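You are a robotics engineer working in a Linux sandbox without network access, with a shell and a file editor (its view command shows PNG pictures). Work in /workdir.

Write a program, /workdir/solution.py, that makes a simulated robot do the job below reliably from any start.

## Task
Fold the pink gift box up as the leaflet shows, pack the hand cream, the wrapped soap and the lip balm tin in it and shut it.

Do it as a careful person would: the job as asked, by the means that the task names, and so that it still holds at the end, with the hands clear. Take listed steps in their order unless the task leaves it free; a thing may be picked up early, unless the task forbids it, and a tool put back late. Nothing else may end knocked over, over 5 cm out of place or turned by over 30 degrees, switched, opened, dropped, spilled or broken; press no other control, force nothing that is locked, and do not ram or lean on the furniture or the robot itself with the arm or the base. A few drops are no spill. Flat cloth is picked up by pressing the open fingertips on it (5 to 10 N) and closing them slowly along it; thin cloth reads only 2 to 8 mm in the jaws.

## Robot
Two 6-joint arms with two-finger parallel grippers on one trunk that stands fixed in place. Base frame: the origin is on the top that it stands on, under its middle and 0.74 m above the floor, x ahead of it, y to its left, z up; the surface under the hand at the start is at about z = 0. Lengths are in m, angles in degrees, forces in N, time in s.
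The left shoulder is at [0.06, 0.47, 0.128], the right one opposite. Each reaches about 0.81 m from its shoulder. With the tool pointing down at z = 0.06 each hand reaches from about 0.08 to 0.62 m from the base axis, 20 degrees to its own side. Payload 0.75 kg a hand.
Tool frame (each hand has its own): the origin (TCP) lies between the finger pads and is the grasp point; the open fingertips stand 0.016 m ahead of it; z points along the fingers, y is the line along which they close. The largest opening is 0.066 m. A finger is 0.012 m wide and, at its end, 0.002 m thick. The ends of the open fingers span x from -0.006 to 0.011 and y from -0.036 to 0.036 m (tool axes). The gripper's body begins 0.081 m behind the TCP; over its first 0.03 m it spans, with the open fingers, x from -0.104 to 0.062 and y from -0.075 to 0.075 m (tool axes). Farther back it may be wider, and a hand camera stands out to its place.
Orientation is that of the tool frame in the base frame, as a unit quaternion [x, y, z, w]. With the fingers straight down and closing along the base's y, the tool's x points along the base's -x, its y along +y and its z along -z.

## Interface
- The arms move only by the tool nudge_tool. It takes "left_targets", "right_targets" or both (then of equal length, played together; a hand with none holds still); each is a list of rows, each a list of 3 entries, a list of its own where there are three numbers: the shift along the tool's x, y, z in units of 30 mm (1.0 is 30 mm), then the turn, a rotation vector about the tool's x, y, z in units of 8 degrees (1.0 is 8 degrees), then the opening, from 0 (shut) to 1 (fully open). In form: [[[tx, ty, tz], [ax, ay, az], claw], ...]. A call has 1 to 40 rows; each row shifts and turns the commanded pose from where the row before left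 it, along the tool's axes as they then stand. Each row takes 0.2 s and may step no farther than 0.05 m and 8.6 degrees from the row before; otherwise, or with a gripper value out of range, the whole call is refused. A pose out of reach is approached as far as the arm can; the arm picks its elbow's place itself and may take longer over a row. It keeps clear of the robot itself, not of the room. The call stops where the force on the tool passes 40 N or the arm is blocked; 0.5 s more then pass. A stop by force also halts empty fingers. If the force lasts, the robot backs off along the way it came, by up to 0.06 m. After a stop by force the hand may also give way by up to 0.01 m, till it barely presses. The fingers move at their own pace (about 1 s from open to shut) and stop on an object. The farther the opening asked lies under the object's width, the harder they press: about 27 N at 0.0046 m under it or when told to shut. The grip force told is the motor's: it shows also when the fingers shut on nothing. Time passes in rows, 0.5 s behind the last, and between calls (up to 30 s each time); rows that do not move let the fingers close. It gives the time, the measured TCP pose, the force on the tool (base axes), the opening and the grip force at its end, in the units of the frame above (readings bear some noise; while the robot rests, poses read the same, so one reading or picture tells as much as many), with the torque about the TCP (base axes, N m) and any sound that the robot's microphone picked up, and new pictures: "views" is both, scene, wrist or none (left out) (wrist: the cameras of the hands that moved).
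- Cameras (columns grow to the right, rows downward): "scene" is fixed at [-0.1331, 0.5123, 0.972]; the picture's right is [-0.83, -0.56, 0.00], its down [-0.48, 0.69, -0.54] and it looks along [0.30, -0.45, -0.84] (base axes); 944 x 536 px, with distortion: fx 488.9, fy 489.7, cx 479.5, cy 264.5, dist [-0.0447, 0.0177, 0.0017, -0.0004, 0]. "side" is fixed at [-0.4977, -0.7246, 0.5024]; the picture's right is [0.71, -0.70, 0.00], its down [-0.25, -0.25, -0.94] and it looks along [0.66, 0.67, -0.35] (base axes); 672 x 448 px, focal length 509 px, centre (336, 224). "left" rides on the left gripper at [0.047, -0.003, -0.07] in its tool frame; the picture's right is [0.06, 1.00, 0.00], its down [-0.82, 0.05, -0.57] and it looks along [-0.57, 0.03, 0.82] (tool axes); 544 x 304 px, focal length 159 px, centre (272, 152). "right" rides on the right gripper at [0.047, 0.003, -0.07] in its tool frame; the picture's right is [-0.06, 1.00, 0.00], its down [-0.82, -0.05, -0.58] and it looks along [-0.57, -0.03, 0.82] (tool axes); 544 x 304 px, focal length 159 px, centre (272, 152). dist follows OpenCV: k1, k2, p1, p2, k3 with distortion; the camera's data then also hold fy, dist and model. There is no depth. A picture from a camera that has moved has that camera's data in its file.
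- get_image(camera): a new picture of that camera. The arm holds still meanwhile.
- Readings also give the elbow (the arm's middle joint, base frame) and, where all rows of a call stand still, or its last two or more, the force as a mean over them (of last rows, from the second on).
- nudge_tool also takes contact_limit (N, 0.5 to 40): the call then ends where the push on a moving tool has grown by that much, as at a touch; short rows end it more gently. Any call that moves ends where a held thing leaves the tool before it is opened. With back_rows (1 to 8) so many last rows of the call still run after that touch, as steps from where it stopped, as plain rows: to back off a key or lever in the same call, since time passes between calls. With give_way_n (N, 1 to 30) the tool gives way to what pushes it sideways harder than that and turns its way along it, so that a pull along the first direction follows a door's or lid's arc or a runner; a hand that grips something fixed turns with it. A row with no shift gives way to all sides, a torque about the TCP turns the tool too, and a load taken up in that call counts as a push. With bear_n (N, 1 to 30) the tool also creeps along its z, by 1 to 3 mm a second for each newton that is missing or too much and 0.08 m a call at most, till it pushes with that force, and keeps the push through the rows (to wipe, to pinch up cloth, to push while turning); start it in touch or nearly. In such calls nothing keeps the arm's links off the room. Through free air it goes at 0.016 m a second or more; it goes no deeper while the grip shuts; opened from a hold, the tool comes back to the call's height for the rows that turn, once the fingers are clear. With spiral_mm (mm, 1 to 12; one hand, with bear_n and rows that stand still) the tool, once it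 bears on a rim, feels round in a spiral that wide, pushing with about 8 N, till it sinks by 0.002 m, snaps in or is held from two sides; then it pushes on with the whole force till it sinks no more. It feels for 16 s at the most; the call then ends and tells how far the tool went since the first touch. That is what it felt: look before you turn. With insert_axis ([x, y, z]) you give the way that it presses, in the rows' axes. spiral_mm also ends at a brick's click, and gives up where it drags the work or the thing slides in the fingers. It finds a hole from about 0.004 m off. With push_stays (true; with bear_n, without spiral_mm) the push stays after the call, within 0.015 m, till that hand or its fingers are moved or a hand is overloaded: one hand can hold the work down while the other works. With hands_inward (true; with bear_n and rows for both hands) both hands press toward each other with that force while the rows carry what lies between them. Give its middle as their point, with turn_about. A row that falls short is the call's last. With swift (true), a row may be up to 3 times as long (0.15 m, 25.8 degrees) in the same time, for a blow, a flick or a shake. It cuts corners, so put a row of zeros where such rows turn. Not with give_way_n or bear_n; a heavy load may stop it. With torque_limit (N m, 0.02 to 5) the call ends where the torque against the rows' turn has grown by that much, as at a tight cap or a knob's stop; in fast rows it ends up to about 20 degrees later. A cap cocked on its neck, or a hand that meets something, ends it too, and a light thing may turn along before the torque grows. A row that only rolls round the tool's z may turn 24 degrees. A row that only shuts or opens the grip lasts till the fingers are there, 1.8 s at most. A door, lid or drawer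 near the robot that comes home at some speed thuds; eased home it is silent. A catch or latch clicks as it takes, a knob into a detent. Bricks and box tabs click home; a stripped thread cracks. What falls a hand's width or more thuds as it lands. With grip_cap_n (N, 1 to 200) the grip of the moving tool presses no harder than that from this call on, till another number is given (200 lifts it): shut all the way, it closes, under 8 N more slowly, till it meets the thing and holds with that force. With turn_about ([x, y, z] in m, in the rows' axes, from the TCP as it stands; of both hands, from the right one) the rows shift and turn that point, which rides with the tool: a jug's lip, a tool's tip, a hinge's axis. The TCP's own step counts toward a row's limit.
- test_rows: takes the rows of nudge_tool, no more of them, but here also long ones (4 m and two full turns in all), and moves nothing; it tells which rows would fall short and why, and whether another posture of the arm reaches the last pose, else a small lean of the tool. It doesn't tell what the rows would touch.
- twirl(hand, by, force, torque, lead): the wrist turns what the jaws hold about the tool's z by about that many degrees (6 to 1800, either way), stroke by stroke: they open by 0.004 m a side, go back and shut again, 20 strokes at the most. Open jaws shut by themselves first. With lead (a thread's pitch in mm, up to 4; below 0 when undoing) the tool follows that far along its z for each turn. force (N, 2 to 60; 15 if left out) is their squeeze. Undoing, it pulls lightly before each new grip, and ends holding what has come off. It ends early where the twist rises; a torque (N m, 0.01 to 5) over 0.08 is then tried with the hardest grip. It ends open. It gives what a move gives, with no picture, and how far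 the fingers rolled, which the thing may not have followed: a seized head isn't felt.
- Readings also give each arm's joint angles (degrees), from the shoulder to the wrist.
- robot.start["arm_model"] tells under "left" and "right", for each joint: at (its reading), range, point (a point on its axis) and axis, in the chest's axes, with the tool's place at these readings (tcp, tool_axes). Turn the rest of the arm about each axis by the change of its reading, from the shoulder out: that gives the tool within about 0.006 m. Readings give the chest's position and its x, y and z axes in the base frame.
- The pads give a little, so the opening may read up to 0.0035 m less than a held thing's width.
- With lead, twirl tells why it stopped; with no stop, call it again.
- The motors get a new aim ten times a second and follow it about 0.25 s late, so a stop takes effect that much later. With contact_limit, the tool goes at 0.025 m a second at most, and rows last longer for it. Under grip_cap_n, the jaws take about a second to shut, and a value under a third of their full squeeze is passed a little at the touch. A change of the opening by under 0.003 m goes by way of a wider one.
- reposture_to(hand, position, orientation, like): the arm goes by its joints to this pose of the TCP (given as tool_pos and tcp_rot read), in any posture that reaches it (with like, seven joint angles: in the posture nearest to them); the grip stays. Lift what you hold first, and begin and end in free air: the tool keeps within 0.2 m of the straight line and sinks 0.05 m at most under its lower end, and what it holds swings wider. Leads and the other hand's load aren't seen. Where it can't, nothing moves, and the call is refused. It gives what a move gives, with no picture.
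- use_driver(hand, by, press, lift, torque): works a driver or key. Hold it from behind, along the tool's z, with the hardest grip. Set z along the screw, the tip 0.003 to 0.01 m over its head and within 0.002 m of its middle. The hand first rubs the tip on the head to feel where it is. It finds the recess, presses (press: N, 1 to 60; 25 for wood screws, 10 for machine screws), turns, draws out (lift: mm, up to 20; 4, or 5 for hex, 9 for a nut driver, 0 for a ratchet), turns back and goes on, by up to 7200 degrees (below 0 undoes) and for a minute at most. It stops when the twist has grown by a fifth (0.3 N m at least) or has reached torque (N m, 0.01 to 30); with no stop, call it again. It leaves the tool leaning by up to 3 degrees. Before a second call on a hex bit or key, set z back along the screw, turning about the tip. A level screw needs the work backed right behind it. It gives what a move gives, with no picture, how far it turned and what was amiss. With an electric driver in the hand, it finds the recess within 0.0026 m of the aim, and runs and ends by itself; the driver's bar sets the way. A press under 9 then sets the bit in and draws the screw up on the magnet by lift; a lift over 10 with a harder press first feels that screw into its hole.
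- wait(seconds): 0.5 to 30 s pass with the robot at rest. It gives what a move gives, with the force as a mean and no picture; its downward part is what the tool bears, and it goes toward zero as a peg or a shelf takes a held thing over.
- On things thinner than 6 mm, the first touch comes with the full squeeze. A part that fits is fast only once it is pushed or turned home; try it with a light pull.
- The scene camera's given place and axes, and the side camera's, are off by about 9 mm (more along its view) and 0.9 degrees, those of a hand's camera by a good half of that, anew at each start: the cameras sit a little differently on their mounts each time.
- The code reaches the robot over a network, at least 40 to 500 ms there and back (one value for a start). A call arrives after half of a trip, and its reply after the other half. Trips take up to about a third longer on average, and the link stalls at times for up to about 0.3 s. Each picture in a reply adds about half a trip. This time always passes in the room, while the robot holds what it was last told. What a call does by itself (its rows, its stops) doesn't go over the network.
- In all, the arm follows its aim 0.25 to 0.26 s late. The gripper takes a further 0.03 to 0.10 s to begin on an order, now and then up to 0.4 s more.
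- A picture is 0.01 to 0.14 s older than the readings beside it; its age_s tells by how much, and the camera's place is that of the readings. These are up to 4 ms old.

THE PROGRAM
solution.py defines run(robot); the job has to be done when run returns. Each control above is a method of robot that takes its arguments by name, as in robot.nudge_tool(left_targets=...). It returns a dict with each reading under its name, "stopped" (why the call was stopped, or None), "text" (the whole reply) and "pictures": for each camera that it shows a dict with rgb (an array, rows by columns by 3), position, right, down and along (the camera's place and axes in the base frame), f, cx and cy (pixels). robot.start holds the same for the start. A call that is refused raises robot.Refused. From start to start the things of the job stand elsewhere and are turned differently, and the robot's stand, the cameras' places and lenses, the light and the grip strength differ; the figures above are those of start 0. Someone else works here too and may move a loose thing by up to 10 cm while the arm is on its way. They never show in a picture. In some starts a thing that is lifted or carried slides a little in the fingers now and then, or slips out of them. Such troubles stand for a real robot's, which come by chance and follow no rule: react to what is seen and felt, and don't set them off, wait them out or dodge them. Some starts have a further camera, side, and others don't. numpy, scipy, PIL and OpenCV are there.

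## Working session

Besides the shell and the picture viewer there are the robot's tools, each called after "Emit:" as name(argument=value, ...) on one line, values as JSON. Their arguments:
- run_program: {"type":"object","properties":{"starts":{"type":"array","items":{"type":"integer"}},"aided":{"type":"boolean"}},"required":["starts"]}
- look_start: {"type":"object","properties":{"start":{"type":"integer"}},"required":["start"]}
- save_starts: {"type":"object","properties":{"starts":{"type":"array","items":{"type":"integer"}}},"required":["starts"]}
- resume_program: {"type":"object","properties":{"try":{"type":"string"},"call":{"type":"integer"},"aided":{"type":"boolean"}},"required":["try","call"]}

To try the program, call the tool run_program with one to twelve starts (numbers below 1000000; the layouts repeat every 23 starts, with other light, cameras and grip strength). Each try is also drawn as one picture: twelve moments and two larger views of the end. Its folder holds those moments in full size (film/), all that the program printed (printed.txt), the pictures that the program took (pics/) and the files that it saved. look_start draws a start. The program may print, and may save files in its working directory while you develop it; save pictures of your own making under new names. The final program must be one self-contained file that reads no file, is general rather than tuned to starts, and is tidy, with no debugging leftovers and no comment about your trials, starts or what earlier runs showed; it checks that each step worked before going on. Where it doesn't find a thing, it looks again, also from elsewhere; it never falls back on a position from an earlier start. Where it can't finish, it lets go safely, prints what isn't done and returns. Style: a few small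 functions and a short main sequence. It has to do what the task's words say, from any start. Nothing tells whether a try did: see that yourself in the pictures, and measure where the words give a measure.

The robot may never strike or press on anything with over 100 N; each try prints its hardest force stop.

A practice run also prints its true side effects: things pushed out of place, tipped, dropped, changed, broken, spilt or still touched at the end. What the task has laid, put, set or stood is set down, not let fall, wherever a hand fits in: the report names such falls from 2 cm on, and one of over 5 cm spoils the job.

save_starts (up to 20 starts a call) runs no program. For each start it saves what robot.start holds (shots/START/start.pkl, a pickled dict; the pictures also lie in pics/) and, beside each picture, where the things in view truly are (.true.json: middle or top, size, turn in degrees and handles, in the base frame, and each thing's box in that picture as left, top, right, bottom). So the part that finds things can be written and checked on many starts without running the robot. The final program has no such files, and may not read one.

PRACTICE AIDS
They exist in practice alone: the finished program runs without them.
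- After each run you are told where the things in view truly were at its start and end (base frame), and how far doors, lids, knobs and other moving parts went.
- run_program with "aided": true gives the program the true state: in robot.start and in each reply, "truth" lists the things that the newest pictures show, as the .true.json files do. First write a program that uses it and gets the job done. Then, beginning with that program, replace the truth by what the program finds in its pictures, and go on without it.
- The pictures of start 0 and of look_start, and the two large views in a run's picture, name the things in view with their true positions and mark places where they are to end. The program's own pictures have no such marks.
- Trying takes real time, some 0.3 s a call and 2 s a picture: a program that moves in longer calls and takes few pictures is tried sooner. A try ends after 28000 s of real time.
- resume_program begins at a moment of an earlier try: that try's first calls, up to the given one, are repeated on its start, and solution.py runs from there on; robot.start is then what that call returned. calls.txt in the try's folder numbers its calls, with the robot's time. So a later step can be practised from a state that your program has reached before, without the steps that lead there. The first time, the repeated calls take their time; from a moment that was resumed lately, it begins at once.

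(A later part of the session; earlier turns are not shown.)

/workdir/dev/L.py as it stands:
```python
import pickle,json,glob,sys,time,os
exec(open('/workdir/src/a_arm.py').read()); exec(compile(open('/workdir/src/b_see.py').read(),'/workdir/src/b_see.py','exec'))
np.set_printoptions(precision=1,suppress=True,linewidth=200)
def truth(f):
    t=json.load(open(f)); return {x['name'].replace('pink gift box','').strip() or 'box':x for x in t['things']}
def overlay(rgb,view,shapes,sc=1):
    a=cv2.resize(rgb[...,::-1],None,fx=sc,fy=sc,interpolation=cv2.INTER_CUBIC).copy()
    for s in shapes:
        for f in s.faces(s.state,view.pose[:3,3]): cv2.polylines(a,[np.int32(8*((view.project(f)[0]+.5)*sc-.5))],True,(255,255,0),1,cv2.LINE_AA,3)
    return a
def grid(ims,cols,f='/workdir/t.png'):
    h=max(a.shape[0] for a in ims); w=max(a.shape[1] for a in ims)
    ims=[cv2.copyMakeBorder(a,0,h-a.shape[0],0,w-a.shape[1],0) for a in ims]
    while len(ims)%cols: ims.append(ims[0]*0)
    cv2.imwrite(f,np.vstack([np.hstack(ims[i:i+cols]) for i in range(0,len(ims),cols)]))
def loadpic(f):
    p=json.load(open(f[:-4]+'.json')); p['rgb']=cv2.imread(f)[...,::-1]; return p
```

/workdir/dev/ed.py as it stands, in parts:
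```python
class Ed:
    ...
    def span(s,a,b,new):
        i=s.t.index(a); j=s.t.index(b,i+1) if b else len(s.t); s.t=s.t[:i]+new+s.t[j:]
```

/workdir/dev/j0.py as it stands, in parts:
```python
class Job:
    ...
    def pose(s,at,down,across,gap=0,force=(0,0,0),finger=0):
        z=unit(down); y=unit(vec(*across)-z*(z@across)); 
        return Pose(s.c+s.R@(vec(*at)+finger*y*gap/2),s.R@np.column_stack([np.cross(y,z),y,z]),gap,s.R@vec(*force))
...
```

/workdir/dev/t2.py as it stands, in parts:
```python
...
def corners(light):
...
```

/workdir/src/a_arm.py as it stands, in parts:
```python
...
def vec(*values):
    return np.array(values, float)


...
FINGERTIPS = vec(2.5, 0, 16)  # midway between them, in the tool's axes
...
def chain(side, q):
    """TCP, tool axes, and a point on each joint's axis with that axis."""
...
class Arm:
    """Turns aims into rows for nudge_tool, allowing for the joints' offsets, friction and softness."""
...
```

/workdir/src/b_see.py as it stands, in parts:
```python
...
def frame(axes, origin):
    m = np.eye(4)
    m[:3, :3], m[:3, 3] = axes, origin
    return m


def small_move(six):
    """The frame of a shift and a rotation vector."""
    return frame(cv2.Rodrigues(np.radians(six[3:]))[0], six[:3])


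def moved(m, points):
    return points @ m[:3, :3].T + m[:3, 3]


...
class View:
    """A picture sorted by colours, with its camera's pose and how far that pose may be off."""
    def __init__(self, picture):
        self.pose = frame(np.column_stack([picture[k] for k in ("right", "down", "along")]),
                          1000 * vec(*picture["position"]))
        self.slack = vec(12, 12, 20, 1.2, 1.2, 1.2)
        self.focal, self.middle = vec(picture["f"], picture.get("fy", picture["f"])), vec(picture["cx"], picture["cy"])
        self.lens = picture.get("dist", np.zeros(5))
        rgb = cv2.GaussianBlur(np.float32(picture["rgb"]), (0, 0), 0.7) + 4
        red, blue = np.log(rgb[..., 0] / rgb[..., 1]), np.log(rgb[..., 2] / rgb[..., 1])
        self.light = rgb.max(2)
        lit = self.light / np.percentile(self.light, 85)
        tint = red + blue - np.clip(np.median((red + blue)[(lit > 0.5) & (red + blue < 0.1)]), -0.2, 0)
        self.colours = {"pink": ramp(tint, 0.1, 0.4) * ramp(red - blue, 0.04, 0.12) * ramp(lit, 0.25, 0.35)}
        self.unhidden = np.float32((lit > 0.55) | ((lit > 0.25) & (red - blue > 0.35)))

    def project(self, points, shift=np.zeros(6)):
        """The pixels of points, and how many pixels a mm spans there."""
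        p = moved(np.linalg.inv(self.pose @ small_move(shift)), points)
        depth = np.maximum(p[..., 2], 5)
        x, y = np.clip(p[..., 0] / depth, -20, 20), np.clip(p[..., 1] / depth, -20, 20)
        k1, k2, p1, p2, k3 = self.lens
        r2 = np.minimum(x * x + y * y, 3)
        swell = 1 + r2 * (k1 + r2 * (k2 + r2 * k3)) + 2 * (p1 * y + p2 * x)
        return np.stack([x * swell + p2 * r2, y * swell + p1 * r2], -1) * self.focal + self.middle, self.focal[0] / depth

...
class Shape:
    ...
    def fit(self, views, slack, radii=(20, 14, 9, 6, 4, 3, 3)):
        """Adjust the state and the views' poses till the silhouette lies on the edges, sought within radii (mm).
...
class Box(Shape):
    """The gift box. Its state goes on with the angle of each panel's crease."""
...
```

View /workdir/t.png

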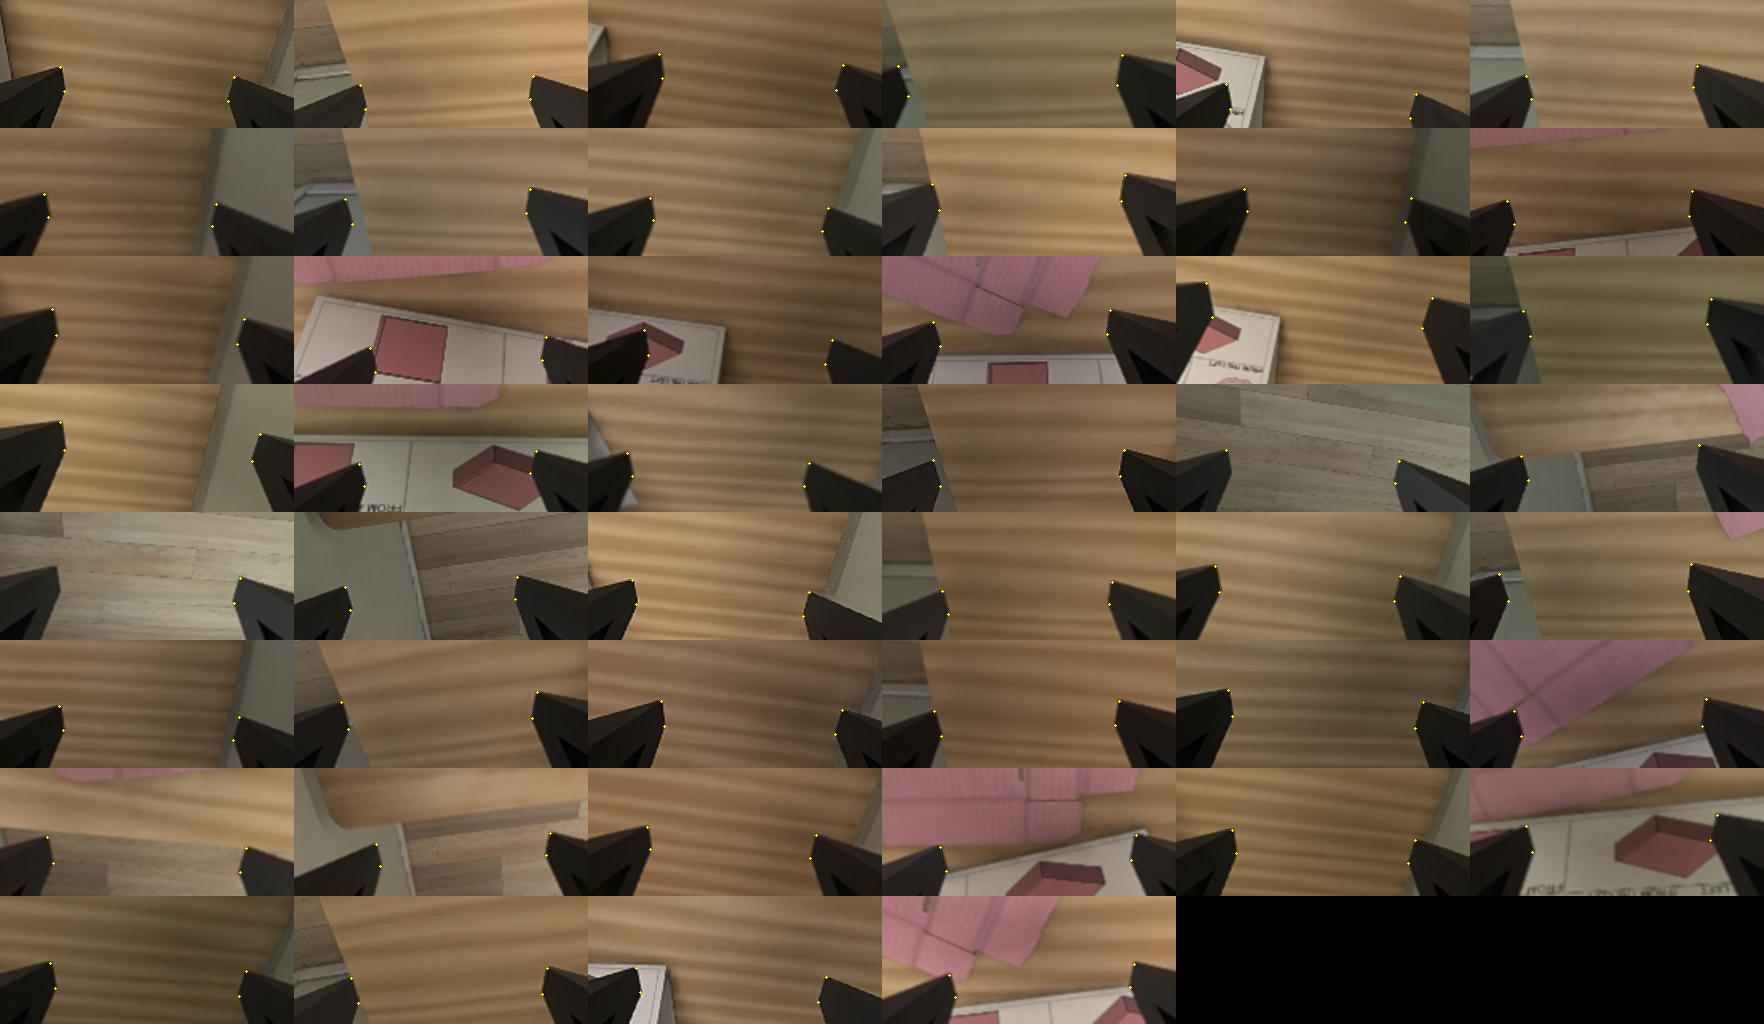

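```bash
cd /workdir; python - <<'E'
from dev.ed import Ed
with Ed('/workdir/src/b_see.py') as e:
    e.span('def small_move','def moved','''def small_move(six, pivot=0 * X):
    """The frame of a shift and a rotation vector."""
    turn = cv2.Rodrigues(np.radians(six[3:]))[0]
    return frame(turn, six[:3] + pivot - turn @ pivot)


''')
    e.sub("self.slack = vec(12, 12, 20, 1.2, 1.2, 1.2)","self.slack, self.pivot = vec(12, 12, 20, 1.2, 1.2, 1.2), 0 * X")
    e.sub("self.pose @ small_move(shift))","self.pose @ small_move(shift, self.pivot))")
    e.sub("pose @ small_move(shift)\n","pose @ small_move(shift, view.pivot)\n")
    e.sub('''self.focal, self.middle = vec(picture["f"], picture.get("fy", picture["f"])), vec(picture["cx"], picture["cy"])
        self.lens = picture.get("dist", np.zeros(5))''','''self.focal = vec(picture["f"], picture.get("fy", picture["f"]))
        self.middle, self.lens = vec(picture["cx"], picture["cy"]) - 0.5, picture.get("dist", np.zeros(5))''')
E
cat > dev/t3.py <<'E'
from L import *
from t2 import corners
for f in sys.argv[1:]:
    st,LOG=pickle.load(open(f,'rb')); D={'left':[],'right':[]}; C={}
    for n in D:
        L=[r for m,p,R,r in LOG if m==n and n in r['pictures']]; V=[View(r['pictures'][n]) for r in L]
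        c=corners(np.median([v.light for v in V],0)); a=Arm(n,L[0]); M0=np.linalg.inv(frame(a.axes,a.tcp))@V[0].pose
        P=vec(*[(x,s*a.width/2,16) for s in (-1,1) for x in (8,-2)]); w=View(L[0]['pictures'][n]); w.pose=M0
        r=least_squares(lambda x:np.r_[(w.project(P,x)[0]-c).ravel()/0.5,x/vec(8,8,8,1,1,1)],np.zeros(6)); M=M0@small_move(r.x); print(n,'mount',r.x,r.fun[:8]*.5)
        for v,r in zip(V,L):
            t=[t for t in r['truth'] if t['name'].endswith('inside')]
            if not t: continue
            b=Box(*vec(*t[0]['top'][:2])*1000); b.state[2]=t[0]['yaw']; a=Arm(n,r); v.pose=frame(a.axes,a.tcp)@M; v.pivot=moved(np.linalg.inv(M),FINGERTIPS); v.slack=vec(12,12,12,4,4,4)
            k=b.fit([v],0*b.state,(25,20,14,9,6,4,3,3)); D[n].append((a.q,v.pose@np.linalg.inv(M),k,b.state[:3],a.force))
    pickle.dump(D,open(f+'.fit2','wb'))
    for n,d in D.items():
        def res(x,d):
            o=[]
            for q,T,*_ in d:
                p,A=chain(n,q+x[:6])[:2]; o.append(np.r_[moved(T,FINGERTIPS)-p-A@FINGERTIPS,Rotation.from_matrix(A.T@T[:3,:3]).as_rotvec(degrees=True)-x[6:]])
            return np.array(o)
        r=least_squares(lambda x:np.r_[(res(x,d)/vec(1.3,1.3,1.3,.9,.9,.9)).ravel(),x[:6]/2,x[6:]/0.8],np.zeros(9),loss='soft_l1'); E=res(r.x,d)
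        print(n,r.x,'res',np.median(abs(E),0)*1.48)
        if '8' in f[-10:]:
          for e,k in zip(E,d): print('  ',k[0].round(),k[2],moved(k[1],FINGERTIPS).round(),e,k[3])
E
python dev/t3.py runs/005_start5/log.pkl runs/005_start8/log.pkl
```

```text
left mount [-1.3  1.2 -6.4 -0.1 -0.3 -0.9] [ 0.2 -0.3 -0.1  0.5  0.4 -0.2 -0.5 -0. ]
right mount [ 5.3 -0.4  2.4  0.1  0.4 -0.1] [-0.3 -0.   0.4 -0.  -0.2  0.1  0.2 -0. ]
left [ 0.7 -0.4  0.5 -0.6  1.   1.5 -0.6  0.4  0.2] res [1.  1.2 1.  0.2 0.4 0.3]
right [-1.6 -0.4  0.1  2.9  1.3 -2.5  0.3 -0.4 -0.3] res [1.3 1.4 0.9 0.3 0.4 0.1]
left mount [ 1.   7.3 18.6 -0.1  0.  -0.6] [ 0.1  0.1 -0.   0.1  0.3 -0.  -0.4 -0.1]
right mount [-0.7  7.8  2.9 -0.2  0.2  0.8] [-0.2  0.1  0.2 -0.3 -0.2 -0.3  0.2  0.5]
left [-0.1 -0.1  0.  -0.1 -0.1 -2.2  0.  -0.4 -0.3] res [0.8 1.  0.7 0.2 0.4 0.2]
   [ -72.    7.   25.    6.   31. -174.] 96 [211.  45.  68.] [ 0.2 -0.8  0.4  0.1 -0.3 -0.2] [ 159.  -64. -169.]
   [ -55.   35.  -15.  -50.   64. -110.] 176 [256. -68.  94.] [ 0.3 -0.3  0.9  0.1  0.3  0.1] [ 159.  -64. -169.]
   [ -67.   20.    4.  -20.   58. -156.] 107 [183.   9.  67.] [-0.1 -1.4  0.2  0.1 -0.1 -0.2] [ 159.  -64. -169.]
   [-70.  29. -13. -34.  56. -91.] 172 [160. -91. 107.] [ 0.2  0.6 -0.1  0.2  0.4 -0.1] [ 159.  -64. -169.]
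   [-54.  34. -22. -27.  78. -82.] 111 [282.  -5.  95.] [-0.6  0.5  1.   0.1  0.2 -0.2] [ 159.  -64. -169.]
   [ -73.   31.  -12.  -13.   38. -110.] 124 [ 200. -122.   92.] [-6.7  0.1  7.1 -0.3 -1.2 -0.9] [ 159.  -64. -169.]
   [-67.  22.   8. -51.  50. -85.] 72 [131. -40.  77.] [-2.3 -0.2 -0.2  0.7 -0.1  0.3] [ 159.  -64. -169.]
   [ -67.   29.  -15.  -26.   53. -116.] 185 [217. -95. 114.] [-0.4 -0.7 -0.2  0.1  0.1 -0.1] [ 159.  -64. -169.]
   [ -78.   10.   12.    0.   48. -132.] 125 [152.  17.  95.] [-1.  -1.7  1.3 -0.3  0.1 -0.4] [ 159.  -64. -169.]
   [ -80.   24.   -2.   -4.   25. -170.] 112 [ 156. -127.  114.] [-0.3 -1.  -0.6  0.4 -0.1 -0.1] [ 159.  -64. -169.]
   [ -77.   29.   -8.  -18.   29. -172.] 133 [ 166. -144.   98.] [-0.7 -0.6 -1.   0.5  0.4  0.1] [ 159.  -64. -169.]
   [ -77.   26.   -5.   -8.   36. -174.] 83 [ 169. -107.   86.] [ 0.4 -0.  -0.4  0.1  0.4 -0.4] [ 159.  -64. -169.]
   [-54.  53. -32. -75.  64. -69.] 219 [ 273. -149.   71.] [ 1.   0.8 -0.1  0.3  0.2  0.3] [ 159.  -64. -169.]
   [-52.  35.   7. -89.  54.  30.] 166 [251. -60.  53.] [ 0.3  1.1  0.5  0.1 -0.3  0.1] [ 159.  -64. -169.]
   [-58.  68. -73. -57.  73. -20.] 116 [ 270. -189.  104.] [-1.2  1.6  1.  -0.4 -0.4 -0.1] [ 159.  -64. -169.]
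   [-59.  70. -72. -60.  78.  -7.] 141 [ 242. -180.   76.] [ 0.7  0.4 -0.4 -0.1  0.2 -0.1] [ 159.  -64. -169.]
   [ -77.   24.   18. -115.   17.   76.] 189 [135. -98.  55.] [-0.3 -0.6 -1.  -0.3 -0.2  0. ] [ 159.  -64. -169.]
   [-54.  35.  -0. -79.  50.  13.] 152 [256. -79.  67.] [-0.4  1.9  1.8 -0.  -0.4  0.2] [ 159.  -64. -169.]
   [-55.  70. -67. -59.  76.  43.] 160 [ 280. -162.   47.] [ 0.9  1.8 -1.3  0.   0.1  0.2] [ 159.  -64. -169.]
   [-63.  47. -22. -74.  39.  35.] 106 [ 240. -183.   54.] [ 0.5  1.4 -0.5 -0.4 -0.2 -0.1] [ 158.  -64. -169.]
   [-58.  27.  14. -81.  45.  38.] 198 [203. -44.  51.] [ 0.5  0.6  0.1 -0.1 -0.4  0. ] [ 158.  -64. -169.]
   [-70.  42. -25. -57.  47.  23.] 135 [ 151. -182.   95.] [ 2.4  0.5 -1.6  0.   0.3  0.2] [ 158.  -64. -169.]
   [-58.  26.  16. -91.  28. 109.] 161 [259. -38.  42.] [-2.7 12.6  3.  -1.1  0.3  0.3] [ 158.  -64. -169.]
   [-63.  40. -13. -55.  45. -24.] 116 [ 221. -123.   38.] [ 0.3  0.1 -0.3  0.1 -0.3 -0.1] [ 158.  -64. -169.]
   [-69.  25.  20. -98.  19.  27.] 145 [185. -68.  32.] [-0.9 -1.3 -0.4 -0.  -0.1  0.1] [ 149.  -54. -168.]
   [-65.  41. -23. -25.  43.  22.] 157 [ 267. -133.   44.] [-0.7 -0.4 -0.5 -0.2  0.3  0.3] [ 149.  -54. -168.]
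right [ 0.8 -0.3  0.1 -1.7 -0.5 -0.8  0.1  0.1  0. ] res [1.1 1.4 0.7 0.3 0.2 0.2]
   [ 67. -12.  33.   9.  44. 176.] 185 [ 182. -119.  136.] [-1.1  0.6  0.9  0.  -0.  -0.1] [ 149.  -54. -168.]
   [ 60.  17.  -7.  23.  78. 170.] 232 [212. -35. 149.] [-0.7  0.9  0.6 -0.3  0.3 -0.2] [ 149.  -54. -168.]
   [ 70.  11.   5.  29.  62. 106.] 178 [128. -12. 139.] [-0.4  0.1  0.5 -0.2  0.3 -0.1] [ 149.  -54. -168.]
   [52.  4. 26. 46. 54. 67.] 162 [197. -89. 105.] [-1.8  0.6  0.2 -0.1 -0.1 -0.1] [ 149.  -54. -168.]
   [ 67.   6.  10. -10.  58. 111.] 84 [256. -72. 136.] [-0.6 -0.5 -3.9  0.3 -0.7 -0.2] [ 149.  -54. -168.]
   [ 43.   7.   3.  35.  69. 105.] 246 [297. -86. 188.] [-1.  -1.   0.4 -0.2  0.  -0.2] [ 149.  -54. -168.]
   [ 65.  11.   8.  21.  62. 115.] 205 [178. -44. 113.] [-1.1  1.4  0.  -0.1 -0.  -0. ] [ 149.  -54. -168.]
   [ 48.  -8.  29.  37.  67. 101.] 194 [ 184. -154.  150.] [-1.3 -0.2  0.  -0.1  0.1 -0.1] [ 149.  -54. -168.]
   [ 54.  20. -10.  35.  75.  81.] 201 [243. -12. 156.] [-0.2 -0.1 -0.2 -0.2 -0.   0. ] [ 149.  -54. -168.]
   [ 80.   2.  20.  10.  42. 147.] 165 [113. -24. 127.] [-0.2  1.   1.   0.1  0.2 -0. ] [ 149.  -54. -168.]
   [ 66. -10.  23.   8.  67. 175.] 179 [ 169. -149.  157.] [-1.5  1.3  0.3 -0.2  0.1 -0.1] [ 149.  -54. -168.]
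   [72. -4. 25.  8. 49. 84.] 166 [160. -87. 124.] [-0.1  1.2  0.9  0.2  0.4 -0. ] [ 149.  -54. -168.]
   [ 57. -10.  33.  25.  58. 153.] 178 [ 177. -153.  122.] [-0.7  1.   0.2 -0.1 -0.  -0.1] [ 149.  -54. -168.]
   [  61.   11.    5.   37.   46. -101.] 73 [230.  25. 165.] [ 1.8 -0.6 -1.9  0.3  0.   0.2] [ 149.  -54. -168.]
   [ 67.  -3.  25.  13.  55. -60.] 140 [ 174. -117.  112.] [ 1.  -0.7  0.  -0.3 -0.2  0. ] [ 149.  -54. -168.]
   [  50.  -12.   27.   30.   61. -106.] 187 [ 212. -150.  163.] [ 0.8 -0.7 -1.   0.  -0.1  0.2] [ 149.  -54. -168.]
   [ 71.  19.  -8.   8.  79. -72.] 143 [182. -37. 122.] [ 0.8  1.  -0.6 -0.1 -0.1 -0.2] [ 149.  -54. -168.]
   [ 72.  -9.  29.   3.  45. -77.] 148 [174. -98. 138.] [ 0.2  0.1 -0.2  0.1 -0.   0. ] [ 149.  -54. -168.]
   [ 43.  -2.  26.  42.  45. -94.] 132 [ 292. -115.  138.] [-0.2 -0.7 -2.1  0.1  0.1  0.4] [ 149.  -54. -168.]
   [ 70. -11.  34.  10.  40. -76.] 146 [ 168. -108.  130.] [ 0.6  1.9  1.  -0.3  0.1 -0.1] [ 149.  -54. -168.]
   [ 56.  31. -26.  27.  89. -90.] 178 [252.  -9. 131.] [ 0.8 -1.5 -0.3  0.4  0.1 -0. ] [ 149.  -54. -168.]
   [ 59.   7.  20.  39.  41. -15.] 137 [212. -36. 111.] [-1.7 -2.4  1.5  0.5  0.1  0.3] [ 149.  -54. -168.]
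   [ 64.  36. -35.  17. 102.  35.] 142 [211. -13. 128.] [0.4 2.7 0.4 0.3 0.9 0.3] [ 149.  -54. -168.]
   [ 78.  22. -12.  -5.  67. -51.] 119 [181.  28. 122.] [ 0.6 -0.9 -0.4  0.2 -0.1  0.3] [ 149.  -54. -168.]
   [ 66.   3.  13.  21.  63. -30.] 130 [168. -75. 140.] [ 1.4 -4.1 -0.5 -0.3 -0.6 -0.2] [ 149.  -54. -168.]
   [ 54.  33. -39.  26. 104. -27.] 142 [265. -34. 186.] [ 0.6 -3.9 -0.5  0.1 -0.6  0.1] [ 149.  -54. -168.]
```

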